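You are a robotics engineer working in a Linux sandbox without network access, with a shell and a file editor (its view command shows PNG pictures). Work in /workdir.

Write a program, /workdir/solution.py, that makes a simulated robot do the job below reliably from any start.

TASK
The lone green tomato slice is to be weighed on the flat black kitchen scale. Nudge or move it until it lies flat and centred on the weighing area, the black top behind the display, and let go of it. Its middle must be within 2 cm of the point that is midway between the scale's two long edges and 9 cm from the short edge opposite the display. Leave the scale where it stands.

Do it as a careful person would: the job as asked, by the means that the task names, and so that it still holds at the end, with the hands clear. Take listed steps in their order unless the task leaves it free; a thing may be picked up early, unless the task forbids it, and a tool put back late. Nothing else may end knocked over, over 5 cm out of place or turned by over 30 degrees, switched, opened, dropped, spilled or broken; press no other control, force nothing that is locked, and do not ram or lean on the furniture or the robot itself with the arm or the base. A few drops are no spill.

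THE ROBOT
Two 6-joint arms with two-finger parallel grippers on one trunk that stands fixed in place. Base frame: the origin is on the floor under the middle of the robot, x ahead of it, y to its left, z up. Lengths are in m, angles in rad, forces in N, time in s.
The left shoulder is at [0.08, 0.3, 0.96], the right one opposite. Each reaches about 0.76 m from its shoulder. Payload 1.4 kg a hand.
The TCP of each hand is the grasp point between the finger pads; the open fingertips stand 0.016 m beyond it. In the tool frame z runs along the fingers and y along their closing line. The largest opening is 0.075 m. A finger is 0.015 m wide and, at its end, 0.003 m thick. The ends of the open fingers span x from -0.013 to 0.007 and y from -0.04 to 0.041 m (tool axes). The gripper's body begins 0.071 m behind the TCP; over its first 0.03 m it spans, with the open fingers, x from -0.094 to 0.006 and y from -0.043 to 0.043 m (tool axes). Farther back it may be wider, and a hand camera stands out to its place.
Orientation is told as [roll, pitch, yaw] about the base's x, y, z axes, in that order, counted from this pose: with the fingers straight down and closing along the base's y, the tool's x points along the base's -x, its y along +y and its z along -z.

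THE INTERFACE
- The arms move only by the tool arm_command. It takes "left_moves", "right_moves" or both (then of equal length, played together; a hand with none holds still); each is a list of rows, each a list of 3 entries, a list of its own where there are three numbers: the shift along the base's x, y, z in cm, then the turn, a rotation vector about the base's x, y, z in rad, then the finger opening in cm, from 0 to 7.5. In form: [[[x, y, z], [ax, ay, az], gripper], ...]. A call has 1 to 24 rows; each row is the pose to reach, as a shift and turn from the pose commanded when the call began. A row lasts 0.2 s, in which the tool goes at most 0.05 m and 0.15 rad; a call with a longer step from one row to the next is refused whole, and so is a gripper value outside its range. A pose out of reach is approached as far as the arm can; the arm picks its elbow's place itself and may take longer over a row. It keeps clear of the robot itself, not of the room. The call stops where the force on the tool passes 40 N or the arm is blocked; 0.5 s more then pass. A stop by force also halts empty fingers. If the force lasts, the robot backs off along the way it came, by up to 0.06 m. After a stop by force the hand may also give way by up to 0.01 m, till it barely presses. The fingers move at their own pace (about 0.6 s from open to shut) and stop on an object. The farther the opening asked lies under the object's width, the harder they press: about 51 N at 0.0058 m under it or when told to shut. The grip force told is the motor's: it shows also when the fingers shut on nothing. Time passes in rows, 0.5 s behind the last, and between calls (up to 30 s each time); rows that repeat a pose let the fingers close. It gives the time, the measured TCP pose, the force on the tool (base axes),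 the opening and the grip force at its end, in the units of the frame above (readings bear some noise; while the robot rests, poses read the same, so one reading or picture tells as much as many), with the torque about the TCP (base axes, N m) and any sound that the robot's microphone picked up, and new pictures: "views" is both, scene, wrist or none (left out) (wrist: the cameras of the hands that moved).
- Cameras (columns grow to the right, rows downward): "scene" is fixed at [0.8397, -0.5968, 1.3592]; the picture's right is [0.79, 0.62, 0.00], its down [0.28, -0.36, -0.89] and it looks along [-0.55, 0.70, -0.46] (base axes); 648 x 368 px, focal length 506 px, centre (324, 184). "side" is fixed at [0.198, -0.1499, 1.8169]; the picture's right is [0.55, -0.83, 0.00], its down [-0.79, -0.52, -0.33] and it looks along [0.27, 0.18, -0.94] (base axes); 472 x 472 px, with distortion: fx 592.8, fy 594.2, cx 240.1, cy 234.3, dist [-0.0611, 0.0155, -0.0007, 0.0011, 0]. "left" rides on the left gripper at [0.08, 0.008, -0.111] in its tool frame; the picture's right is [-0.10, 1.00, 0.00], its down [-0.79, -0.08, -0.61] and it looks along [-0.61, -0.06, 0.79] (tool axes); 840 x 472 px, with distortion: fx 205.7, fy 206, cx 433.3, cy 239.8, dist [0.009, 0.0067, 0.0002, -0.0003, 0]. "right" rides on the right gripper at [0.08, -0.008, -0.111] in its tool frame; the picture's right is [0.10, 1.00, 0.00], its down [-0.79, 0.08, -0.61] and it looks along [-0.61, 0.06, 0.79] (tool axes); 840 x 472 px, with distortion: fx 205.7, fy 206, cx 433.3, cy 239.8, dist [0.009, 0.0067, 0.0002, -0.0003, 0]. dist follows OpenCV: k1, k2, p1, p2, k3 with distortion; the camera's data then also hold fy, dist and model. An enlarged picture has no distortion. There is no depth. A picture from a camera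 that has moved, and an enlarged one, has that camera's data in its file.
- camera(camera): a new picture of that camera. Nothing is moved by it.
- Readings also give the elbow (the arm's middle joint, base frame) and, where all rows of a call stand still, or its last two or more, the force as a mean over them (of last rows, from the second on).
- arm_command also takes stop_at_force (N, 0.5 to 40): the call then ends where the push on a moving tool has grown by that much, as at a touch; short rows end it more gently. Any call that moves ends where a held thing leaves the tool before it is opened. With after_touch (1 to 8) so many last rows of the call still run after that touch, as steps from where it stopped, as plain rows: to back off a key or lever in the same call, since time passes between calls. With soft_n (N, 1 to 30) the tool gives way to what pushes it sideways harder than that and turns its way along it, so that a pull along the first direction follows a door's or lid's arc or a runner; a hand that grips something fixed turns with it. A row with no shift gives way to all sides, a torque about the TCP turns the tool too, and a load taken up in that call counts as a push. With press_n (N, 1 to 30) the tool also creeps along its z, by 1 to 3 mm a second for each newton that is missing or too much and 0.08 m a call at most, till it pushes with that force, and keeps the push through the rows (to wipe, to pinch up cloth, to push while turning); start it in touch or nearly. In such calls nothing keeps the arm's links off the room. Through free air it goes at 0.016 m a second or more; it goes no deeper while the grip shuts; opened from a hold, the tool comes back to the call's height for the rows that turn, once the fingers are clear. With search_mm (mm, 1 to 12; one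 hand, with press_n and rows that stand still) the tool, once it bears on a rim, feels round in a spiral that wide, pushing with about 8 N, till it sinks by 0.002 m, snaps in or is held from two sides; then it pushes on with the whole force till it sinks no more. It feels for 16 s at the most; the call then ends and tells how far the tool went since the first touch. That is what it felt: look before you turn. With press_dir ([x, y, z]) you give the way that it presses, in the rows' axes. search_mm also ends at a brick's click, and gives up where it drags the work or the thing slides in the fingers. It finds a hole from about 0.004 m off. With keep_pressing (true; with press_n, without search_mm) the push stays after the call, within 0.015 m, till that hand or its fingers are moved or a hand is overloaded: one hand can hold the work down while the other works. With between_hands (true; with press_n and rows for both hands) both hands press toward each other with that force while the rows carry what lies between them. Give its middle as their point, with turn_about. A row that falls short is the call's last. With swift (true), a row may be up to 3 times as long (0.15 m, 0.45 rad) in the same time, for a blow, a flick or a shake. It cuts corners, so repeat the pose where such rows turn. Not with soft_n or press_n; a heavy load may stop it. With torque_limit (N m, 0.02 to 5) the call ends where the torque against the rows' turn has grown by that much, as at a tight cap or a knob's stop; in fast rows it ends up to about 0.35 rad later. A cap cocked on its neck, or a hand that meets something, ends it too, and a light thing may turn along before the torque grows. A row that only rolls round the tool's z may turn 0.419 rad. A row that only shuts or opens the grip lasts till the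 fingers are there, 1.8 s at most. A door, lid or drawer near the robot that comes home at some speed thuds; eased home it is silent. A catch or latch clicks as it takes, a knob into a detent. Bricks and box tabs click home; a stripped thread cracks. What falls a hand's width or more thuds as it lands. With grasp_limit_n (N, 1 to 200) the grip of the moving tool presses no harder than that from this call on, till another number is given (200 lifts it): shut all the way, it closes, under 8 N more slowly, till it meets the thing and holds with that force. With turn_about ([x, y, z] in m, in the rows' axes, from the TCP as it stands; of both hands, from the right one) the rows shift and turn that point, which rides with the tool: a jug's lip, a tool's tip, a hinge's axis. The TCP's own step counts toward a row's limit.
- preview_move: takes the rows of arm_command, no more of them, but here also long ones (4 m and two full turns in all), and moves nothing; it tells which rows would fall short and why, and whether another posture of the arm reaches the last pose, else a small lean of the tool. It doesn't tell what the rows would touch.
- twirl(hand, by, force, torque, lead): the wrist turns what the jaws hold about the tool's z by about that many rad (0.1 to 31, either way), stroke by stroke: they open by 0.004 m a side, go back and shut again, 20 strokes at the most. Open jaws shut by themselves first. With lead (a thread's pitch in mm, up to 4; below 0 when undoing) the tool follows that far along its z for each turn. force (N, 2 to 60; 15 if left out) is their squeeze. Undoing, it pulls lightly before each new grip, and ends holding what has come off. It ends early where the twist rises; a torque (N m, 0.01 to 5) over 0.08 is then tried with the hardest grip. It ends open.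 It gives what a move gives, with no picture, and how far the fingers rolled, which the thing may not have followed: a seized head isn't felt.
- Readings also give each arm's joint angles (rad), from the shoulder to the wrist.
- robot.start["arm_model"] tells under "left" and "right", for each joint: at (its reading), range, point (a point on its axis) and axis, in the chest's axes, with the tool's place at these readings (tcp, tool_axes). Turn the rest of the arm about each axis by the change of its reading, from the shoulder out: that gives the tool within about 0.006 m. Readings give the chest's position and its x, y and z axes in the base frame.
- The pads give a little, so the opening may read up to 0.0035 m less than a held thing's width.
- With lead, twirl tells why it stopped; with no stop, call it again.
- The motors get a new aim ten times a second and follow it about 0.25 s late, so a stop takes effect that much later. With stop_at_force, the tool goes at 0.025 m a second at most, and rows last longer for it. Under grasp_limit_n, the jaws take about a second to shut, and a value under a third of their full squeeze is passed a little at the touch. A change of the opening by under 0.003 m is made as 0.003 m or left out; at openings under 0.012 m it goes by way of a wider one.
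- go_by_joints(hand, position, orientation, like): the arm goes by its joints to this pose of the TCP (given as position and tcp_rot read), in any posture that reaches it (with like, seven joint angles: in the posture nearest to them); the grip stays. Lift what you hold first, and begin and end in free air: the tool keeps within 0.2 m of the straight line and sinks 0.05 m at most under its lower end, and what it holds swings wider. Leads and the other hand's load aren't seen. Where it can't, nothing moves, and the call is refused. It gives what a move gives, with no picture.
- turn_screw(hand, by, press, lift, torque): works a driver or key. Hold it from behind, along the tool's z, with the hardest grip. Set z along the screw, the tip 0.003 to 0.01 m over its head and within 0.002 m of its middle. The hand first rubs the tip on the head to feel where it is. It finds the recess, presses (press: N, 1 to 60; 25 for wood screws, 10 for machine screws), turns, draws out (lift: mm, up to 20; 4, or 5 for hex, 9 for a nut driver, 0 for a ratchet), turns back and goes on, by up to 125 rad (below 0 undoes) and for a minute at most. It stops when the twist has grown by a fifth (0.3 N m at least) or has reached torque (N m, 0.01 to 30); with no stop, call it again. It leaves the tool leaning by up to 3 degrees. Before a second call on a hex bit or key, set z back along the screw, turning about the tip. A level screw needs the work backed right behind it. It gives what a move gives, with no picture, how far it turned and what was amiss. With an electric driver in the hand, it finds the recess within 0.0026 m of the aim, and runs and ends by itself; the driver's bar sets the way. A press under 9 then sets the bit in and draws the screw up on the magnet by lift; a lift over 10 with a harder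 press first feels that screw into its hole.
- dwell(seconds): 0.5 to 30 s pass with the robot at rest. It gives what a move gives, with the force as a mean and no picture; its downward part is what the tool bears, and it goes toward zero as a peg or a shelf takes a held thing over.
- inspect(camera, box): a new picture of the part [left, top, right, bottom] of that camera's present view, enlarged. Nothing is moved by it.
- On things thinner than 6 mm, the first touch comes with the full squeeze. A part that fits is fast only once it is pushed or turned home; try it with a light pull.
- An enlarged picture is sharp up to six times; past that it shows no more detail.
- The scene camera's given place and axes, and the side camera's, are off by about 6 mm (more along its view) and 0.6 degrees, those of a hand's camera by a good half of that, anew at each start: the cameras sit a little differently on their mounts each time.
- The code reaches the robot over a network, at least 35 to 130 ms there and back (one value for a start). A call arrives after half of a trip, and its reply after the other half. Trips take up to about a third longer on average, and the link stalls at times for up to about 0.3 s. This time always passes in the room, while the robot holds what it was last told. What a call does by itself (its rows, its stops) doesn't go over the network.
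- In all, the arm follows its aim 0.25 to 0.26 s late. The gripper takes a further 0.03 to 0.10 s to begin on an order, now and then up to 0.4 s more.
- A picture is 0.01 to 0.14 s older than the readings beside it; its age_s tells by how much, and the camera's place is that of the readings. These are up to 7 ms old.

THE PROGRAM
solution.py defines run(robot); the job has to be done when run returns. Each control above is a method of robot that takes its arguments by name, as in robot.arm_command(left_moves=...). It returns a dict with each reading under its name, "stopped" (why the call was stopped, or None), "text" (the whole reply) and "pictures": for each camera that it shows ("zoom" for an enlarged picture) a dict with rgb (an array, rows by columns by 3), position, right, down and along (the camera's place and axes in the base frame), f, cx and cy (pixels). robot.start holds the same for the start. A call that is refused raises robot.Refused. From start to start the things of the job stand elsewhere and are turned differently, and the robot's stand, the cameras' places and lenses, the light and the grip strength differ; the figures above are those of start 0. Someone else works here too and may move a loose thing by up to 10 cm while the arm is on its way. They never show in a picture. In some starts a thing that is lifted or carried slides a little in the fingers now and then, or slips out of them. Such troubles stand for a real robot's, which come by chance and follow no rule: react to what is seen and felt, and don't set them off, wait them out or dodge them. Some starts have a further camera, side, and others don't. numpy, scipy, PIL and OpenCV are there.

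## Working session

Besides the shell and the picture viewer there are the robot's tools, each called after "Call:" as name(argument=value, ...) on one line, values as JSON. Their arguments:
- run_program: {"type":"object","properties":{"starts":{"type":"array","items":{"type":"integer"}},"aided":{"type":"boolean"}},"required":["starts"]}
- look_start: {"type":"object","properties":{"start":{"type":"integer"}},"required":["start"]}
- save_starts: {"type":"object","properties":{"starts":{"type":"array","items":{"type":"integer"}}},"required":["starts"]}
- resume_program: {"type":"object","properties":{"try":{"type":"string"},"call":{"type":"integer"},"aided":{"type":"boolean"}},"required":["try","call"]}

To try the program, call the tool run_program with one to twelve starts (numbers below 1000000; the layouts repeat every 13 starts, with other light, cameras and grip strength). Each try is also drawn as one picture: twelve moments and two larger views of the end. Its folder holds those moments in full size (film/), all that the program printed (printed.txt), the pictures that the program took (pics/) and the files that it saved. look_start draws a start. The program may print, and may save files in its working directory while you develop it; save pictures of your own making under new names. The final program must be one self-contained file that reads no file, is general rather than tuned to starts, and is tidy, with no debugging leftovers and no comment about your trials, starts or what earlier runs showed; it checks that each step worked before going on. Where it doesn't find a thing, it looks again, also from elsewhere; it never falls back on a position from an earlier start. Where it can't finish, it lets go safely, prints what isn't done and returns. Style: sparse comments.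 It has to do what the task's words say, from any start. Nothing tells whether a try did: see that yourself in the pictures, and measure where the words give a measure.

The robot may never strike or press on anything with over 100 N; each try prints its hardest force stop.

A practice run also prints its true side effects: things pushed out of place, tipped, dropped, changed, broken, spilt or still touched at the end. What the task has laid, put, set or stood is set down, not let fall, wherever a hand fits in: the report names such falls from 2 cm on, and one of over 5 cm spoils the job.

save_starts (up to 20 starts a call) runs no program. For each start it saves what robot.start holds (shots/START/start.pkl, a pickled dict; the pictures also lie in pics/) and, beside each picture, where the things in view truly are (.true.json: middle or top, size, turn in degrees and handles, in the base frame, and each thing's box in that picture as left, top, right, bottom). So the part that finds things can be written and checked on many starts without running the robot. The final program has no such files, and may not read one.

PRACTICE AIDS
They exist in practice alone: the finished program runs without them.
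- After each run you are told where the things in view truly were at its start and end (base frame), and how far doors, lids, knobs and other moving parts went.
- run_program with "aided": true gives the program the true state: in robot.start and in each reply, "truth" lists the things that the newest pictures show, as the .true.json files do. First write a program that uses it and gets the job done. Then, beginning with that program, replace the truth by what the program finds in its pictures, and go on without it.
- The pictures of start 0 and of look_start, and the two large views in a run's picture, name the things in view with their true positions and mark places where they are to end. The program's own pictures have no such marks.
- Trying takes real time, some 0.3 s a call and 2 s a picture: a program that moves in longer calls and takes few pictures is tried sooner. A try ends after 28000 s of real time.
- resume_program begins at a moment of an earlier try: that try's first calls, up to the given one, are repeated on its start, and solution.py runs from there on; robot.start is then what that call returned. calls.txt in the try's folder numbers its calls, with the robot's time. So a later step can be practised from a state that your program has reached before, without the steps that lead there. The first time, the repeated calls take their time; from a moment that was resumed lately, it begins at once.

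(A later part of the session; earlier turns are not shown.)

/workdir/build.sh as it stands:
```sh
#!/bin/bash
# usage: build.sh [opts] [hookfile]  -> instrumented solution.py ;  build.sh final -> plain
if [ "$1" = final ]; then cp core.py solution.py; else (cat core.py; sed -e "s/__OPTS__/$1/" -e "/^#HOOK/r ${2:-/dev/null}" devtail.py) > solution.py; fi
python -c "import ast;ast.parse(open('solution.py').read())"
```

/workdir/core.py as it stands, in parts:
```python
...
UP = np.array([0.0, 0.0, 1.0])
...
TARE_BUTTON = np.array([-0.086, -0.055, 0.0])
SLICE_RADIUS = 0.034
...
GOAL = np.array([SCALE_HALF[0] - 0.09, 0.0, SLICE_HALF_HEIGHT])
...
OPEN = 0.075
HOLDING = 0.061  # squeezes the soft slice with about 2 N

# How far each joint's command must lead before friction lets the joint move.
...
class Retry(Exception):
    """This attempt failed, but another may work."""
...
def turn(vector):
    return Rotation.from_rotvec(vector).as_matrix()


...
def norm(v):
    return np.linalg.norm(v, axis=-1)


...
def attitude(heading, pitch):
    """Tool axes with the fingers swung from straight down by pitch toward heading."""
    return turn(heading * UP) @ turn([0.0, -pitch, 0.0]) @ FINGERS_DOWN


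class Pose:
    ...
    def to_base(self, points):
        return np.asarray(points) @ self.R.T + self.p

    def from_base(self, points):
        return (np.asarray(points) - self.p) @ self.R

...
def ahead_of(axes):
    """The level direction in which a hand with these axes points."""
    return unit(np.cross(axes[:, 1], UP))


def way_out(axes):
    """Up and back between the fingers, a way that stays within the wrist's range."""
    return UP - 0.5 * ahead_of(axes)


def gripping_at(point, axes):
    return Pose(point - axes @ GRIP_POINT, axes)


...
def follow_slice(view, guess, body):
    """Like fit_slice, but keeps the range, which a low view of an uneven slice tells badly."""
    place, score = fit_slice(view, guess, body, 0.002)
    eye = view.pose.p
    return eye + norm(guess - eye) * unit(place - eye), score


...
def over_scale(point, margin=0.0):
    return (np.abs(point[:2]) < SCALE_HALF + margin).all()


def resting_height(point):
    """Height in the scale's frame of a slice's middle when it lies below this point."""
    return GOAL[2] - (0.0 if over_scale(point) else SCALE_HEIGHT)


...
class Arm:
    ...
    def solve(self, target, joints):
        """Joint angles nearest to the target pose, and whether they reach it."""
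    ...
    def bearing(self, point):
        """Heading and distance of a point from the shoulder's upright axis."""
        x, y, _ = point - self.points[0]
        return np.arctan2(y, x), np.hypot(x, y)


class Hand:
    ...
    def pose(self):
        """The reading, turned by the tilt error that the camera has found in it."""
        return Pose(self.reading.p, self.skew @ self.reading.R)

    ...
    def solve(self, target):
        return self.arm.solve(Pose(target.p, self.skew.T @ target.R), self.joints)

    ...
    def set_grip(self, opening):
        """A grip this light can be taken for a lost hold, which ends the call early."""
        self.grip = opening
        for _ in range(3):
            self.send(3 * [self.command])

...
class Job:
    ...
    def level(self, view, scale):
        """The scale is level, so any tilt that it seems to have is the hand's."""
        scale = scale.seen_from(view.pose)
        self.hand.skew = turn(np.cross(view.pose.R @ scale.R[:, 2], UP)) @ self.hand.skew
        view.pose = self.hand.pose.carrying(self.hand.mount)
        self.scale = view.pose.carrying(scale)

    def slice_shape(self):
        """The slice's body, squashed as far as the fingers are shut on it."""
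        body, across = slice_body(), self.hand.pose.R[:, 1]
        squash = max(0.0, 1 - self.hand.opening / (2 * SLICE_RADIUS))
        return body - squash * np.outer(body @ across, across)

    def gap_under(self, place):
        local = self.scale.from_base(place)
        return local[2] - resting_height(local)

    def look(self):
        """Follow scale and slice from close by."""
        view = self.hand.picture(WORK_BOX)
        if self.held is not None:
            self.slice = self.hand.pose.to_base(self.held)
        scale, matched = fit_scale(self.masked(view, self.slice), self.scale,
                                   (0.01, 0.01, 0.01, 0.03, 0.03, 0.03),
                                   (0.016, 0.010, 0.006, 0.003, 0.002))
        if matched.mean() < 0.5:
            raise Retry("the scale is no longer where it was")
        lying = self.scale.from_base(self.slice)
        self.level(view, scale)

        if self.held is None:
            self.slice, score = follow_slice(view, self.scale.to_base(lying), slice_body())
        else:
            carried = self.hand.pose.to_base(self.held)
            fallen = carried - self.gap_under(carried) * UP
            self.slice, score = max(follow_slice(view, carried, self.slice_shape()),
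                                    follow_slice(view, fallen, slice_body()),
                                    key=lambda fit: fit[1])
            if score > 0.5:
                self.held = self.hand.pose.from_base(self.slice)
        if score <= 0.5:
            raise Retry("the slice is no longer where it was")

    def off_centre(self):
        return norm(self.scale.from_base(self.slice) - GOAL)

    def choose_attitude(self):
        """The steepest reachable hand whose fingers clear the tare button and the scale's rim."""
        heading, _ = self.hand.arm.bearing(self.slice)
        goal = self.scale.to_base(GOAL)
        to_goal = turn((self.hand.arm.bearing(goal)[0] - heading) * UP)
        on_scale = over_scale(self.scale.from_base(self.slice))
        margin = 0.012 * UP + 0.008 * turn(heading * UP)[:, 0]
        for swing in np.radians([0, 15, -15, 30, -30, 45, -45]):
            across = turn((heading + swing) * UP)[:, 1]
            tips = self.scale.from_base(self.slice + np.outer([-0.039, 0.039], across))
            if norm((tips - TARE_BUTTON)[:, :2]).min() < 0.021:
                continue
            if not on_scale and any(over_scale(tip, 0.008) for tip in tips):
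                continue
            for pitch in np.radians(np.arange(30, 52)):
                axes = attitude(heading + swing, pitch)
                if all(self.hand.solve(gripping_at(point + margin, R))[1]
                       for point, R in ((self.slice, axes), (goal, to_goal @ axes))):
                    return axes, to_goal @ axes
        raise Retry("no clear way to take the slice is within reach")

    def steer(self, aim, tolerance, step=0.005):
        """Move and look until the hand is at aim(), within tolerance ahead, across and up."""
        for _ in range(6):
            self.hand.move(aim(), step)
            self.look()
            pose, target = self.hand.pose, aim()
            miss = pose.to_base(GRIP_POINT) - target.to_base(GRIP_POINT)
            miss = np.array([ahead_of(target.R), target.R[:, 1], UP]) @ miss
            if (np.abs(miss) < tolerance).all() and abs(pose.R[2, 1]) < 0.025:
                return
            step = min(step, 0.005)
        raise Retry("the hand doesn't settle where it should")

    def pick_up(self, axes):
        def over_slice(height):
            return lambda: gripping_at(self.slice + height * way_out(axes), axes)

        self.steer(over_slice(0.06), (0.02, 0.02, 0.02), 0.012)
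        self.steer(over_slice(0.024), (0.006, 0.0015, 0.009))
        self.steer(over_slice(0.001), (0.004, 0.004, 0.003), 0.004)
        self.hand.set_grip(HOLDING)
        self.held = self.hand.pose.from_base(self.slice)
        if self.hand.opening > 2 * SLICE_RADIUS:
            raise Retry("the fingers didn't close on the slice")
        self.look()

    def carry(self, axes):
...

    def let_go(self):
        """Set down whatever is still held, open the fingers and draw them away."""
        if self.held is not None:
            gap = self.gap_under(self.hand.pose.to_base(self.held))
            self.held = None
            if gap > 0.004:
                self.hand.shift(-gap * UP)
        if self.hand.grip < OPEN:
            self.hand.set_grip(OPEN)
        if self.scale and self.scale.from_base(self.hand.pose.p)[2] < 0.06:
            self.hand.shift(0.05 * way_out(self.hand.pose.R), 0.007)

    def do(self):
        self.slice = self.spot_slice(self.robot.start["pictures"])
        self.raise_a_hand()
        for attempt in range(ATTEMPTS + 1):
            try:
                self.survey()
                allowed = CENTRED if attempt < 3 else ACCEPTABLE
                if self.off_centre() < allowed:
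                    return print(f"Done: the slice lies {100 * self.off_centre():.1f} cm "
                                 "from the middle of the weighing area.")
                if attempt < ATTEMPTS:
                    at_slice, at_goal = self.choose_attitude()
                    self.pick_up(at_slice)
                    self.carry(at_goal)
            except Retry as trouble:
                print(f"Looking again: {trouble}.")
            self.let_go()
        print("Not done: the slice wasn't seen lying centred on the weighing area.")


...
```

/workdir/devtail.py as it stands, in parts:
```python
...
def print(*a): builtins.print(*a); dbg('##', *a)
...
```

```bash
cd /workdir && for s in 13 3 11 5; do echo == $s; grep CASE runs/018_start$s/debug.txt; grep -c STOP runs/018_start$s/debug.txt; done
```

```text
== 13
CASE -10 [63] [-9.2 -0.7  1.2] [-8.9  3.1  1.1] [-9.2  3.3  7.5] [-13.5   1.7   3.1] [(63.0, 0.1), (63.0, 0.0)]
CASE -8 [63] [-8.9  0.3  1. ] [-9.4  2.3  0.7] [-10.5   1.9   4.6] [-13.9   0.6   2.8] [(63.0, 0.0), (63.0, 0.1)]
CASE -5 [63] [-4.3  1.   0.1] [-5.   3.3  0.1] [-2.8  2.7 10. ] [-0.6  3.8 11.4] [(63.0, 0.2), (63.0, 0.8)]
CASE -3 [63] [-4.6 -0.9 -0.1] [-3.4  3.4 -0.7] [-3.7  2.   8.6] [-6.   1.2  8.7] [(63.0, 0.7), (63.0, 0.6)]
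CASE -3 [63] [-1.9  0.3  0. ] [-2.6  2.9 -0. ] [-1.5  2.4  9. ] [-5.7  1.6  8.9] [(63.0, 0.1), (63.0, 1.1)]
CASE 0 [63] [ 0.8  0.3 -0. ] [1.3 2.2 0. ] [1.8 2.3 9.2] [2.8 1.7 9.5] [(63.0, 0.4), (63.0, 0.5)]
CASE 3 [63] [3.3 1.5 0. ] [2.7 2.3 0.1] [ 4.3  1.8 12.7] [ 4.9  2.4 11.2] [(63.0, 0.3), (63.0, 0.4)]
CASE -3 [65] [-4.9 -0.1  0.1] [-3.2  3.2  0.1] [-2.7  2.8  6.3] [-5.1  1.1  7. ] [(65.1, 0.0), (65.1, 0.0)]
CASE -3 [63] [-4.6 -0.5  0.9] [-4.6  3.2  1. ] [-5.3  2.5  7.7] [-7.5  1.1  7.8] [(63.0, 0.7), (63.0, 0.1)]
3
== 3
CASE -10 [63] [-9.9 -0.8  1.9] [-9.9 -0.4  1.9] [-8.6 -0.7 15.8] [-8.5  1.7 15.2] [(63.0, 0.4), (63.0, 0.1)]
CASE -8 [63] [-7.8 -0.6  2.1] [-7.  -0.5  0.7] [-5.7 -1.  13.1] [-7.7 -2.4  9.9] [(63.0, 0.4), (63.0, 0.8)]
CASE -5 [63] [-4.6 -0.3  1.6] [-4.5 -1.1  0.7] [-3.4 -0.5 12. ] [-7.4 -1.7  9.1] [(63.0, 0.5), (63.0, 1.0)]
CASE -3 [63] [-1.3  1.   1.8] [-0.4 -0.6  0.7] [-0.4 -0.9  0.6] [ 0.1 -0.6  1.2] [(63.0, 1.1), (63.0, 0.2)]
CASE -3 [63] [-5.  -1.1  1.8] [-5.  -0.8  0.7] [-4.7 -0.3  8.5] [-6.4 -1.4  6.1] [(63.0, 0.9), (63.0, 0.5)]
CASE 0 [63] [ 0.8 -0.1  1.7] [ 0.3 -1.   0.9] [ 1.4 -0.7  1. ] [ 1.  -0.9  1. ] [(63.0, 0.4), (63.0, 1.5)]
CASE 3 [63] [ 4.7 -0.7  1.8] [ 4.3 -0.8  0.7] [ 6.7 -0.6 11.5] [ 9.5 -1.3  9.3] [(63.0, 0.7), (63.0, 0.6)]
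CASE -3 [65] [-4.1  0.2  1.7] [-2.7 -0.5  0.6] [-2.6 -0.5  1.5] [-2.5 -0.3  1.1] [(65.0, 0.8), (65.0, 0.7)]
CASE -3 [63] [-2.4  0.4  1.9] [-2.9 -0.7  0.8] [-2.6 -0.4  1.1] [-2.8 -0.3  1.4] [(63.0, 1.0), (63.0, 0.7)]
6
== 11
CASE -10 [63] [-9.9  0.5  1.2] [-9.9  1.1  1.2] [-8.4  0.8 10.7] [-10.8  -9.6  12.2] [(63.0, 0.5), (63.0, 0.9)]
CASE -8 [63] [-9.5  0.9  1.1] [-9.9  1.   0.8] [-8.1  0.6 11.7] [-7.9  2.8 13.6] [(63.0, 0.3), (63.0, 0.4)]
CASE -5 [63] [-5.   0.2  1. ] [-5.4  0.5 -0. ] [-4.2  1.1 13.5] [-4.3  2.6 12. ] [(63.0, 0.2), (63.0, 0.6)]
CASE -3 [63] [-3.4 -0.2  1.1] [-3.2  0.7  0.1] [-1.   0.7 12.1] [-1.2  2.4 14. ] [(63.0, 0.5), (63.0, 0.8)]
CASE -3 [63] [-2.6 -1.2  1.5] [-2.2  0.6  0.1] [-0.3  1.2 13.4] [-2.2  2.6 13.6] [(63.0, 1.0), (63.0, 1.2)]
CASE 0 [63] [-0.4 -1.9  1.3] [-0.1  1.2  0.2] [ 0.9  0.9 13.7] [-0.1  1.2 14. ] [(63.0, 1.0), (63.0, 0.5)]
CASE 3 [63] [ 2.4 -0.4  1.4] [3.6 1.2 1.4] [ 4.9  0.9 13.2] [ 5.   1.7 14.9] [(63.0, 0.4), (63.0, 0.5)]
CASE -3 [65] [-4.9 -0.8  1.2] [-3.6  0.9  1.1] [-2.3  1.2 12.7] [-2.5  2.7 13.6] [(65.0, 0.5), (65.0, 0.1)]
CASE -3 [63] [-4.  -0.4  1.4] [-2.7  1.1  1.3] [-1.6  1.7 12.1] [-0.7  2.7 15.9] [(63.0, 0.1), (63.0, 0.7)]
5
== 5
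CASE -10 [63] [-10.6   0.8   0.2] [-11.2   1.6   0.1] [-11.    1.5   8.2] [-10.8  -0.   14.3] [(63.0, 0.2), (63.0, 0.1)]
CASE -8 [63] [-7.7  0.2  1.1] [-6.2  0.8 -0.1] [-5.7  0.1 13.8] [-5.4  0.4 12.3] [(62.6, 0.0), (62.6, 0.2)]
CASE -5 [63] [-5.6 -0.2  0. ] [-5.2  1.5  0. ] [-5.2  1.4  7.1] [-8.4 -0.8  8.9] [(62.6, 0.1), (62.6, 0.7)]
CASE -3 [63] [-4.6  0.8  0.7] [-3.9  1.5  0.3] [-2.4  1.  10. ] [-7.5 -0.3  8.2] [(62.6, 0.6), (62.6, 0.7)]
CASE -3 [63] [-3.1  0.2  0.4] [-2.2  1.8  0.2] [-2.2  0.8  9.2] [-4.4 -1.8 13.6] [(62.6, 0.4), (62.6, 0.8)]
CASE 0 [63] [0.9 0.2 0.2] [ 0.9  1.2 -0.1] [2.2 1.2 7.6] [4.6 0.5 9.4] [(62.8, 0.5), (62.6, 0.4)]
CASE 3 [63] [ 3.6 -0.1  0. ] [3.1 1.1 1.7] [3.4 1.5 9.5] [4.7 0.4 9.3] [(62.6, 0.5), (62.6, 0.8)]
CASE -3 [65] [-4.2 -0.3  0.5] [-4.1  0.6  0.3] [-6.   0.3  5. ] [-9.4 -1.2  4.9] [(64.7, 0.5), (64.7, 0.4)]
CASE -3 [63] [-3.9  0.4  0.8] [-3.8  1.3  0.5] [-3.1  0.6  9.4] [ -3.  -11.   16.6] [(62.6, 0.3), (62.6, 0.6)]
6
```

```bash
cd /workdir && python - <<'E'
s=open('core.py').read()
def rep(a,b,cnt=1):
    global s
    assert s.count(a)>=1,a
    s=s.replace(a,b)
def between(a,b,new):
    global s
    i=s.index(a);j=s.index(b,i);s=s[:i]+new+s[j:]
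rep("HOLDING = 0.061  # squeezes the soft slice with about 2 N\n","""SLIDING_GRIP = 0.062  # squeezes the soft slice with about 1 N
LIFTING_GRIP = 0.059  # about 2 N; much tighter would crush it
""")
between("        lying = self.scale.from_base(self.slice)\n","    def off_centre",'''        lying = self.scale.from_base(self.slice)
        self.level(view, scale)

        held = self.held is not None
        self.slice = self.hand.pose.to_base(self.held) if held else self.scale.to_base(lying)
        seen, score = follow_slice(view, self.slice, self.slice_shape())
        if score < 0.5:
            raise Retry("the slice is no longer where it was")
        moved, self.slice = norm(seen - self.slice), seen
        if moved > 0.006:
            raise Retry("the slice has slipped" if held else "the slice has moved")

''')
between("    def choose_attitude","    def steer",'''    def on_scale(self):
        return over_scale(self.scale.from_base(self.slice))

    def choose_attitude(self):
        """The steepest reachable hand whose fingers clear the tare button and the scale's rim."""
        heading, _ = self.hand.arm.bearing(self.slice)
        goal = self.scale.to_base(GOAL)
        to_goal = turn((self.hand.arm.bearing(goal)[0] - heading) * UP)
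        margin = 0.008 * UP + 0.008 * turn(heading * UP)[:, 0]
        for swing in np.radians([0, 15, -15, 30, -30, 45, -45]):
            sides = np.outer([-0.039, 0.039], turn((heading + swing) * UP)[:, 1])
            tips = self.scale.from_base(np.linspace(self.slice + sides, goal + sides, 20))
            if self.on_scale() and norm((tips - TARE_BUTTON)[..., :2]).min() < 0.021:
                continue
            if not self.on_scale() and any(over_scale(tip, 0.008) for tip in tips[0]):
                continue
            for pitch in np.radians(np.arange(30, 52)):
                axes = attitude(heading + swing, pitch)
                if all(self.hand.solve(gripping_at(point + margin, R))[1]
                       for point, R in ((self.slice, axes), (goal, to_goal @ axes))):
                    return axes, to_goal @ axes
        raise Retry("no clear way to take the slice is within reach")

''')
between("    def pick_up","    def let_go",'''    def take_hold(self, axes):
        def over_slice(height):
            offset = height * way_out(axes) - 0.003 * ahead_of(axes)
            return lambda: gripping_at(self.slice + offset, axes)

        self.steer(over_slice(0.06), (0.02, 0.02, 0.02), 0.012)
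        self.steer(over_slice(0.024), (0.006, 0.002, 0.009))
        self.steer(over_slice(0.0), (0.003, 0.004, 0.003), 0.004)
        self.hand.set_grip(SLIDING_GRIP if self.on_scale() else LIFTING_GRIP)
        self.held = self.hand.pose.from_base(self.slice) * [1, 0, 1]
        if self.hand.opening > 2 * SLICE_RADIUS:
            raise Retry("the fingers didn't close on the slice")
        self.look()

    def bring_to_goal(self, axes):
        """Slide the slice there; one that lies beside the scale is lifted over the rim."""
        def slice_to(place, R):
            return lambda: Pose(self.scale.to_base(place) - R @ self.held, R)

        if not self.on_scale():
            lifted = np.append(self.scale.from_base(self.slice)[:2], GOAL[2] + 0.012)
            self.steer(slice_to(lifted, self.hand.pose.R), (0.01, 0.01, 0.004), 0.004)
            self.steer(slice_to(GOAL + 0.012 * UP, axes), (0.02, 0.02, 0.02), 0.007)
        self.steer(slice_to(GOAL, axes), (0.004, 0.004, 0.003), 0.004)

''')
rep('''            gap = self.gap_under(self.hand.pose.to_base(self.held))
            self.held = None
''','''            local, self.held = self.scale.from_base(self.slice), None
            gap = local[2] - resting_height(local)
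''')
between("    def gap_under","    def look","")
rep("self.pick_up(at_slice)","self.take_hold(at_slice)")
rep("self.carry(at_goal)","self.bring_to_goal(at_goal)")
open('core.py','w').write(s)
E
./build.sh
cat > rep.py <<'E'
import sys,glob,re
for d in sorted(glob.glob(f'runs/{sys.argv[1]}_start*'),key=lambda d:int(d.split('start')[1])):
    L=open(d+'/debug.txt').read().split('\n')
    looks=[l for l in L if l.startswith((' look',' far'))]
    print(d,len(looks),'looks',[l.strip()[:50] for l in L if not l.startswith((' look','  move',' far',' grip 0.075')) and l.strip()])
    if len(sys.argv)>2:
        on=False
        for i,l in enumerate(L):
            if l.startswith(' grip 0.0') and '0.075' not in l[:12]:
                on=True;print('    ',[x for x in L[:i] if x.startswith(' look')][-1][:170])
            if on and l.startswith((' look',' far')): print('    ',l[:170])
            if l.startswith(' far'): on=False
E
```

```text
(no output)
```

Call:
run_program(starts=[0,1,3,4,5,6,7,8,9,10,11,12], aided=true)

```text
start 0: the program ran to its end; ended at 39 s after 25 calls; force stops 0; side effects: none; picture: runs/019_start0/film.png
truly, at the start (base frame, m): green tomato slice middle [0.566, -0.001, 0.933], turned 173.0 degrees; kitchen scale pan top [0.579, -0.03, 0.928], turned -45.0 degrees; kitchen scale tare button middle [0.544, -0.143, 0.929], slid to -0.0 (shut 0.0, open 0.002); sunflower oil bottle middle [0.636, 0.255, 1.046], turned -45.0 degrees; kitchen scale middle [0.566, -0.043, 0.919], turned -45.0 degrees; lid middle [0.636, 0.255, 1.177], turned -45.0 degrees; measuring jug middle [0.779, -0.256, 0.982], turned -15.0 degrees; cupboard door middle [0.489, -0.165, 0.515], turned to 0.0 degrees (shut 0.0, open 94.0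); buttermilk carton middle [0.771, 0.106, 1.026], turned -35.0 degrees
truly, at the end (base frame, m): green tomato slice middle [0.576, -0.031, 0.933], turned 174.0 degrees; kitchen scale pan top [0.579, -0.03, 0.928], turned -45.0 degrees; kitchen scale tare button middle [0.544, -0.143, 0.929], slid to -0.0 (shut 0.0, open 0.002); kitchen scale middle [0.566, -0.043, 0.919], turned -45.0 degrees; sunflower oil bottle middle [0.636, 0.255, 1.046], turned -45.0 degrees; lid middle [0.636, 0.255, 1.177], turned -45.0 degrees; measuring jug middle [0.779, -0.256, 0.982], turned -15.0 degrees; lid middle [0.771, 0.106, 1.141], turned -35.0 degrees; buttermilk carton middle [0.771, 0.106, 1.026], turned -35.0 degrees
truly, parts that move: kitchen scale tare button slides from 0 (shut) to 2 (open) mm: -0 at the start, -0 to -0 on the way, -0 at the end; cupboard door turns from 0 (shut) to 94 (open) degrees: 0 at the start, 0 to 0 on the way, 0 at the end
Done: the slice lies 0.4 cm from the middle of the weighing area.

start 1: the program ran to its end; ended at 44 s after 31 calls; force stops 0; side effects: none; picture: runs/019_start1/film.png
truly, at the start (base frame, m): green tomato slice middle [0.552, -0.119, 0.935], turned 2.0 degrees; kitchen scale pan top [0.573, -0.035, 0.928], turned -45.0 degrees; kitchen scale tare button middle [0.538, -0.148, 0.929], slid to -0.0 (shut 0.0, open 0.002); sunflower oil bottle middle [0.672, 0.148, 1.046], turned -45.0 degrees; kitchen scale middle [0.56, -0.048, 0.919], turned -45.0 degrees; cupboard door middle [0.524, -0.271, 0.515], turned to 0.0 degrees (shut 0.0, open 94.0); lid middle [0.672, 0.148, 1.177], turned -45.0 degrees
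truly, at the end (base frame, m): green tomato slice middle [0.572, -0.035, 0.933], turned 8.0 degrees; kitchen scale pan top [0.573, -0.035, 0.928], turned -45.0 degrees; kitchen scale tare button middle [0.538, -0.148, 0.929], slid to -0.0 (shut 0.0, open 0.002); kitchen scale middle [0.56, -0.048, 0.919], turned -45.0 degrees; sunflower oil bottle middle [0.672, 0.148, 1.046], turned -45.0 degrees; lid middle [0.672, 0.148, 1.177], turned -45.0 degrees; measuring jug middle [0.771, -0.26, 0.982], turned -15.0 degrees; lid middle [0.806, 0.0, 1.141], turned -35.0 degrees; buttermilk carton middle [0.806, 0.0, 1.026], turned -35.0 degrees
truly, parts that move: kitchen scale tare button slides from 0 (shut) to 2 (open) mm: -0 at the start, -0 to -0 on the way, -0 at the end; cupboard door turns from 0 (shut) to 94 (open) degrees: 0 at the start, 0 to 0 on the way, 0 at the end
Done: the slice lies 0.2 cm from the middle of the weighing area.

start 3: the program ran to its end; ended at 38 s after 25 calls; force stops 0; side effects: none; picture: runs/019_start3/film.png
truly, at the start (base frame, m): green tomato slice middle [0.565, -0.105, 0.933], turned 87.0 degrees; kitchen scale pan top [0.545, -0.067, 0.928], turned -45.0 degrees; kitchen scale tare button middle [0.511, -0.18, 0.929], slid to -0.0 (shut 0.0, open 0.002); kitchen scale middle [0.532, -0.08, 0.919], turned -45.0 degrees; sunflower oil bottle middle [0.707, 0.113, 1.046], turned -45.0 degrees; measuring jug middle [0.745, -0.292, 0.982], turned -15.0 degrees; cupboard door middle [0.559, -0.306, 0.515], turned to 0.0 degrees (shut 0.0, open 94.0)
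truly, at the end (base frame, m): green tomato slice middle [0.547, -0.066, 0.933], turned 92.0 degrees; kitchen scale pan top [0.545, -0.067, 0.928], turned -45.0 degrees; kitchen scale tare button middle [0.511, -0.18, 0.929], slid to -0.0 (shut 0.0, open 0.002); kitchen scale middle [0.532, -0.08, 0.919], turned -45.0 degrees; sunflower oil bottle middle [0.707, 0.113, 1.046], turned -45.0 degrees; measuring jug middle [0.745, -0.292, 0.982], turned -15.0 degrees; lid middle [0.707, 0.113, 1.177], turned -45.0 degrees
truly, parts that move: kitchen scale tare button slides from 0 (shut) to 2 (open) mm: -0 at the start, -0 to -0 on the way, -0 at the end; cupboard door turns from 0 (shut) to 94 (open) degrees: 0 at the start, 0 to 0 on the way, 0 at the end
Done: the slice lies 0.2 cm from the middle of the weighing area.

start 4: the program ran to its end; ended at 41 s after 27 calls; force stops 0; side effects: none; picture: runs/019_start4/film.png
truly, at the start (base frame, m): green tomato slice middle [0.556, -0.116, 0.933], turned -73.0 degrees; kitchen scale pan top [0.5, -0.108, 0.928], turned -45.0 degrees; kitchen scale tare button middle [0.465, -0.221, 0.929], slid to -0.0 (shut 0.0, open 0.002); kitchen scale middle [0.487, -0.121, 0.919], turned -45.0 degrees; sunflower oil bottle middle [0.672, 0.148, 1.046], turned -45.0 degrees; measuring jug middle [0.699, -0.333, 0.982], turned -15.0 degrees; lid middle [0.672, 0.148, 1.177], turned -45.0 degrees; cupboard door middle [0.524, -0.271, 0.515], turned to 0.0 degrees (shut 0.0, open 94.0)
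truly, at the end (base frame, m): green tomato slice middle [0.499, -0.107, 0.933], turned -70.0 degrees; kitchen scale pan top [0.5, -0.108, 0.928], turned -45.0 degrees; kitchen scale tare button middle [0.465, -0.221, 0.929], slid to -0.0 (shut 0.0, open 0.002); kitchen scale middle [0.487, -0.121, 0.919], turned -45.0 degrees; sunflower oil bottle middle [0.672, 0.148, 1.046], turned -45.0 degrees; measuring jug middle [0.699, -0.333, 0.982], turned -15.0 degrees; lid middle [0.672, 0.148, 1.177], turned -45.0 degrees
truly, parts that move: kitchen scale tare button slides from 0 (shut) to 2 (open) mm: -0 at the start, -0 to -0 on the way, -0 at the end; cupboard door turns from 0 (shut) to 94 (open) degrees: 0 at the start, 0 to 0 on the way, 0 at the end
Done: the slice lies 0.2 cm from the middle of the weighing area.

start 5: the program ran to its end; ended at 38 s after 25 calls; force stops 0; side effects: none; picture: runs/019_start5/film.png
truly, at the start (base frame, m): green tomato slice middle [0.58, 0.021, 0.933], turned 1.0 degrees; kitchen scale pan top [0.535, 0.014, 0.928], turned -45.0 degrees; kitchen scale tare button middle [0.5, -0.098, 0.929], slid to -0.0 (shut 0.0, open 0.002); kitchen scale middle [0.522, 0.001, 0.919], turned -45.0 degrees; measuring jug middle [0.735, -0.211, 0.982], turned -15.0 degrees; sunflower oil bottle middle [0.707, 0.184, 1.046], turned -45.0 degrees; cupboard door middle [0.559, -0.236, 0.515], turned to 0.0 degrees (shut 0.0, open 94.0); lid middle [0.707, 0.184, 1.177], turned -45.0 degrees
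truly, at the end (base frame, m): green tomato slice middle [0.539, 0.015, 0.933], turned -2.0 degrees; kitchen scale pan top [0.535, 0.014, 0.928], turned -45.0 degrees; kitchen scale tare button middle [0.5, -0.098, 0.929], slid to -0.0 (shut 0.0, open 0.002); kitchen scale middle [0.522, 0.001, 0.919], turned -45.0 degrees; sunflower oil bottle middle [0.707, 0.184, 1.046], turned -45.0 degrees; measuring jug middle [0.735, -0.211, 0.982], turned -15.0 degrees; lid middle [0.707, 0.184, 1.177], turned -45.0 degrees; cupboard door middle [0.559, -0.236, 0.515], turned to 0.0 degrees (shut 0.0, open 94.0)
truly, parts that move: kitchen scale tare button slides from 0 (shut) to 2 (open) mm: -0 at the start, -0 to -0 on the way, -0 at the end; cupboard door turns from 0 (shut) to 94 (open) degrees: 0 at the start, 0 to 0 on the way, 0 at the end
Done: the slice lies 0.3 cm from the middle of the weighing area.

start 6: the program ran to its end; ended at 38 s after 23 calls; force stops 0; side effects: none; picture: runs/019_start6/film.png
truly, at the start (base frame, m): green tomato slice middle [0.5, 0.035, 0.933], turned 169.0 degrees; kitchen scale pan top [0.51, -0.028, 0.928], turned -45.0 degrees; kitchen scale tare button middle [0.475, -0.14, 0.929], slid to -0.0 (shut 0.0, open 0.002); kitchen scale middle [0.497, -0.04, 0.919], turned -45.0 degrees; measuring jug middle [0.709, -0.252, 0.982], turned -15.0 degrees; sunflower oil bottle middle [0.707, 0.255, 1.046], turned -45.0 degrees; cupboard door middle [0.559, -0.165, 0.515], turned to 0.0 degrees (shut 0.0, open 94.0); lid middle [0.707, 0.255, 1.177], turned -45.0 degrees
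truly, at the end (base frame, m): green tomato slice middle [0.514, -0.026, 0.933], turned 166.0 degrees; kitchen scale pan top [0.51, -0.028, 0.928], turned -45.0 degrees; kitchen scale tare button middle [0.475, -0.14, 0.929], slid to -0.0 (shut 0.0, open 0.002); kitchen scale middle [0.497, -0.04, 0.919], turned -45.0 degrees; measuring jug middle [0.709, -0.252, 0.982], turned -15.0 degrees; sunflower oil bottle middle [0.707, 0.255, 1.046], turned -45.0 degrees; lid middle [0.707, 0.255, 1.177], turned -45.0 degrees; cupboard door middle [0.559, -0.165, 0.515], turned to 0.0 degrees (shut 0.0, open 94.0)
truly, parts that move: kitchen scale tare button slides from 0 (shut) to 2 (open) mm: -0 at the start, -0 to -0 on the way, -0 at the end; cupboard door turns from 0 (shut) to 94 (open) degrees: 0 at the start, 0 to 0 on the way, 0 at the end
Done: the slice lies 0.4 cm from the middle of the weighing area.

start 7: the program ran to its end; ended at 38 s after 25 calls; force stops 0; side effects: none; picture: runs/019_start7/film.png
truly, at the start (base frame, m): green tomato slice middle [0.609, -0.073, 0.933], turned -65.0 degrees; kitchen scale pan top [0.643, -0.095, 0.928], turned -45.0 degrees; kitchen scale tare button middle [0.609, -0.207, 0.929], slid to -0.0 (shut 0.0, open 0.002); sunflower oil bottle middle [0.636, 0.255, 1.046], turned -45.0 degrees; kitchen scale middle [0.631, -0.107, 0.919], turned -45.0 degrees; lid middle [0.636, 0.255, 1.177], turned -45.0 degrees; cupboard door middle [0.489, -0.165, 0.515], turned to 0.0 degrees (shut 0.0, open 94.0); buttermilk carton middle [0.771, 0.106, 1.026], turned -35.0 degrees
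truly, at the end (base frame, m): green tomato slice middle [0.642, -0.093, 0.933], turned -67.0 degrees; kitchen scale pan top [0.643, -0.095, 0.928], turned -45.0 degrees; kitchen scale tare button middle [0.609, -0.207, 0.929], slid to -0.0 (shut 0.0, open 0.002); kitchen scale middle [0.631, -0.107, 0.919], turned -45.0 degrees; sunflower oil bottle middle [0.636, 0.255, 1.046], turned -45.0 degrees; lid middle [0.636, 0.255, 1.177], turned -45.0 degrees; lid middle [0.771, 0.106, 1.141], turned -35.0 degrees; buttermilk carton middle [0.771, 0.106, 1.026], turned -35.0 degrees; measuring jug middle [0.843, -0.319, 0.982], turned -15.0 degrees
truly, parts that move: kitchen scale tare button slides from 0 (shut) to 2 (open) mm: -0 at the start, -0 to -0 on the way, -0 at the end; cupboard door turns from 0 (shut) to 94 (open) degrees: 0 at the start, 0 to 0 on the way, 0 at the end
Done: the slice lies 0.3 cm from the middle of the weighing area.

start 8: the program ran to its end; ended at 41 s after 29 calls; force stops 0; side effects: none; picture: runs/019_start8/film.png
truly, at the start (base frame, m): green tomato slice middle [0.626, -0.104, 0.933], turned 133.0 degrees; kitchen scale pan top [0.607, -0.058, 0.928], turned -45.0 degrees; kitchen scale tare button middle [0.572, -0.17, 0.929], slid to -0.0 (shut 0.0, open 0.002); sunflower oil bottle middle [0.636, 0.255, 1.046], turned -45.0 degrees; kitchen scale middle [0.594, -0.071, 0.919], turned -45.0 degrees; lid middle [0.636, 0.255, 1.177], turned -45.0 degrees; cupboard door middle [0.489, -0.165, 0.515], turned to 0.0 degrees (shut 0.0, open 94.0); measuring jug middle [0.806, -0.282, 0.982], turned -15.0 degrees; buttermilk carton middle [0.771, 0.106, 1.026], turned -35.0 degrees
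truly, at the end (base frame, m): green tomato slice middle [0.606, -0.06, 0.933], turned 137.0 degrees; kitchen scale pan top [0.607, -0.058, 0.928], turned -45.0 degrees; kitchen scale tare button middle [0.572, -0.17, 0.929], slid to -0.0 (shut 0.0, open 0.002); kitchen scale middle [0.594, -0.071, 0.919], turned -45.0 degrees; sunflower oil bottle middle [0.636, 0.255, 1.046], turned -45.0 degrees; lid middle [0.636, 0.255, 1.177], turned -45.0 degrees; measuring jug middle [0.806, -0.282, 0.982], turned -15.0 degrees; lid middle [0.771, 0.106, 1.141], turned -35.0 degrees; buttermilk carton middle [0.771, 0.106, 1.026], turned -35.0 degrees
truly, parts that move: kitchen scale tare button slides from 0 (shut) to 2 (open) mm: -0 at the start, -0 to -0 on the way, -0 at the end; cupboard door turns from 0 (shut) to 94 (open) degrees: 0 at the start, 0 to 0 on the way, 0 at the end
Done: the slice lies 0.2 cm from the middle of the weighing area.

start 9: the program ran to its end; ended at 37 s after 25 calls; force stops 0; side effects: none; picture: runs/019_start9/film.png
truly, at the start (base frame, m): green tomato slice middle [0.646, -0.061, 0.933], turned -159.0 degrees; kitchen scale pan top [0.623, -0.074, 0.928], turned -45.0 degrees; kitchen scale tare button middle [0.588, -0.187, 0.929], slid to -0.0 (shut 0.0, open 0.002); sunflower oil bottle middle [0.636, 0.255, 1.046], turned -45.0 degrees; kitchen scale middle [0.61, -0.087, 0.919], turned -45.0 degrees; lid middle [0.636, 0.255, 1.177], turned -45.0 degrees; cupboard door middle [0.489, -0.165, 0.515], turned to 0.0 degrees (shut 0.0, open 94.0); measuring jug middle [0.822, -0.299, 0.982], turned -15.0 degrees; buttermilk carton middle [0.771, 0.106, 1.026], turned -35.0 degrees
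truly, at the end (base frame, m): green tomato slice middle [0.624, -0.07, 0.933], turned -158.0 degrees; kitchen scale pan top [0.623, -0.074, 0.928], turned -45.0 degrees; kitchen scale tare button middle [0.588, -0.187, 0.929], slid to -0.0 (shut 0.0, open 0.002); kitchen scale middle [0.61, -0.087, 0.919], turned -45.0 degrees; sunflower oil bottle middle [0.636, 0.255, 1.046], turned -45.0 degrees; lid middle [0.636, 0.255, 1.177], turned -45.0 degrees; lid middle [0.771, 0.106, 1.141], turned -35.0 degrees; buttermilk carton middle [0.771, 0.106, 1.026], turned -35.0 degrees; measuring jug middle [0.822, -0.299, 0.982], turned -15.0 degrees
truly, parts that move: kitchen scale tare button slides from 0 (shut) to 2 (open) mm: -0 at the start, -0 to -0 on the way, -0 at the end; cupboard door turns from 0 (shut) to 94 (open) degrees: 0 at the start, 0 to 0 on the way, 0 at the end
Done: the slice lies 0.4 cm from the middle of the weighing area.

start 10: the program ran to its end; ended at 38 s after 25 calls; force stops 0; side effects: none; picture: runs/019_start10/film.png
truly, at the start (base frame, m): green tomato slice middle [0.531, 0.069, 0.933], turned -146.0 degrees; kitchen scale pan top [0.52, 0.029, 0.928], turned -45.0 degrees; kitchen scale tare button middle [0.485, -0.083, 0.929], slid to -0.0 (shut 0.0, open 0.002); kitchen scale middle [0.507, 0.016, 0.919], turned -45.0 degrees; sunflower oil bottle middle [0.672, 0.219, 1.046], turned -45.0 degrees; measuring jug middle [0.719, -0.195, 0.982], turned -15.0 degrees; cupboard door middle [0.524, -0.2, 0.515], turned to 0.0 degrees (shut 0.0, open 94.0); lid middle [0.672, 0.219, 1.177], turned -45.0 degrees
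truly, at the end (base frame, m): green tomato slice middle [0.524, 0.029, 0.933], turned -149.0 degrees; kitchen scale pan top [0.52, 0.029, 0.928], turned -45.0 degrees; kitchen scale tare button middle [0.485, -0.083, 0.929], slid to -0.0 (shut 0.0, open 0.002); kitchen scale middle [0.507, 0.016, 0.919], turned -45.0 degrees; sunflower oil bottle middle [0.672, 0.219, 1.046], turned -45.0 degrees; lid middle [0.672, 0.219, 1.177], turned -45.0 degrees; measuring jug middle [0.719, -0.195, 0.982], turned -15.0 degrees; cupboard door middle [0.524, -0.2, 0.515], turned to 0.0 degrees (shut 0.0, open 94.0)
truly, parts that move: kitchen scale tare button slides from 0 (shut) to 2 (open) mm: -0 at the start, -0 to -0 on the way, -0 at the end; cupboard door turns from 0 (shut) to 94 (open) degrees: 0 at the start, 0 to 0 on the way, 0 at the end
Done: the slice lies 0.3 cm from the middle of the weighing area.

start 11: the program ran to its end; ended at 37 s after 25 calls; force stops 0; side effects: none; picture: runs/019_start11/film.png
truly, at the start (base frame, m): green tomato slice middle [0.472, -0.129, 0.933], turned -97.0 degrees; kitchen scale pan top [0.511, -0.097, 0.928], turned -45.0 degrees; kitchen scale tare button middle [0.477, -0.209, 0.929], slid to -0.0 (shut 0.0, open 0.002); kitchen scale middle [0.499, -0.11, 0.919], turned -45.0 degrees; measuring jug middle [0.71, -0.322, 0.982], turned -15.0 degrees; sunflower oil bottle middle [0.707, 0.184, 1.046], turned -45.0 degrees; cupboard door middle [0.559, -0.236, 0.515], turned to 0.0 degrees (shut 0.0, open 94.0); lid middle [0.707, 0.184, 1.177], turned -45.0 degrees
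truly, at the end (base frame, m): green tomato slice middle [0.513, -0.1, 0.933], turned -96.0 degrees; kitchen scale pan top [0.511, -0.097, 0.928], turned -45.0 degrees; kitchen scale tare button middle [0.477, -0.209, 0.929], slid to -0.0 (shut 0.0, open 0.002); kitchen scale middle [0.499, -0.11, 0.919], turned -45.0 degrees; sunflower oil bottle middle [0.707, 0.184, 1.046], turned -45.0 degrees; measuring jug middle [0.71, -0.322, 0.982], turned -15.0 degrees; lid middle [0.707, 0.184, 1.177], turned -45.0 degrees
truly, parts that move: kitchen scale tare button slides from 0 (shut) to 2 (open) mm: -0 at the start, -0 to -0 on the way, -0 at the end; cupboard door turns from 0 (shut) to 94 (open) degrees: 0 at the start, 0 to 0 on the way, 0 at the end
Done: the slice lies 0.4 cm from the middle of the weighing area.

start 12: the program ran to its end; ended at 40 s after 23 calls; force stops 0; side effects: none; picture: runs/019_start12/film.png
truly, at the start (base frame, m): green tomato slice middle [0.492, 0.005, 0.933], turned 156.0 degrees; kitchen scale pan top [0.554, -0.005, 0.928], turned -45.0 degrees; kitchen scale tare button middle [0.519, -0.117, 0.929], slid to -0.0 (shut 0.0, open 0.002); sunflower oil bottle middle [0.636, 0.255, 1.046], turned -45.0 degrees; kitchen scale middle [0.541, -0.018, 0.919], turned -45.0 degrees; measuring jug middle [0.753, -0.229, 0.982], turned -15.0 degrees; lid middle [0.636, 0.255, 1.177], turned -45.0 degrees; cupboard door middle [0.489, -0.165, 0.515], turned to 0.0 degrees (shut 0.0, open 94.0); buttermilk carton middle [0.771, 0.106, 1.026], turned -35.0 degrees
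truly, at the end (base frame, m): green tomato slice middle [0.551, -0.007, 0.933], turned 163.0 degrees; kitchen scale pan top [0.554, -0.005, 0.928], turned -45.0 degrees; kitchen scale tare button middle [0.519, -0.117, 0.929], slid to -0.0 (shut 0.0, open 0.002); kitchen scale middle [0.541, -0.018, 0.919], turned -45.0 degrees; sunflower oil bottle middle [0.636, 0.255, 1.046], turned -45.0 degrees; lid middle [0.636, 0.255, 1.177], turned -45.0 degrees; measuring jug middle [0.753, -0.229, 0.982], turned -15.0 degrees; lid middle [0.771, 0.106, 1.141], turned -35.0 degrees; buttermilk carton middle [0.771, 0.106, 1.026], turned -35.0 degrees; cupboard door middle [0.489, -0.165, 0.515], turned to 0.0 degrees (shut 0.0, open 94.0)
truly, parts that move: kitchen scale tare button slides from 0 (shut) to 2 (open) mm: -0 at the start, -0 to -0 on the way, -0 at the end; cupboard door turns from 0 (shut) to 94 (open) degrees: 0 at the start, 0 to 0 on the way, 0 at the end
Done: the slice lies 0.4 cm from the middle of the weighing area.
```

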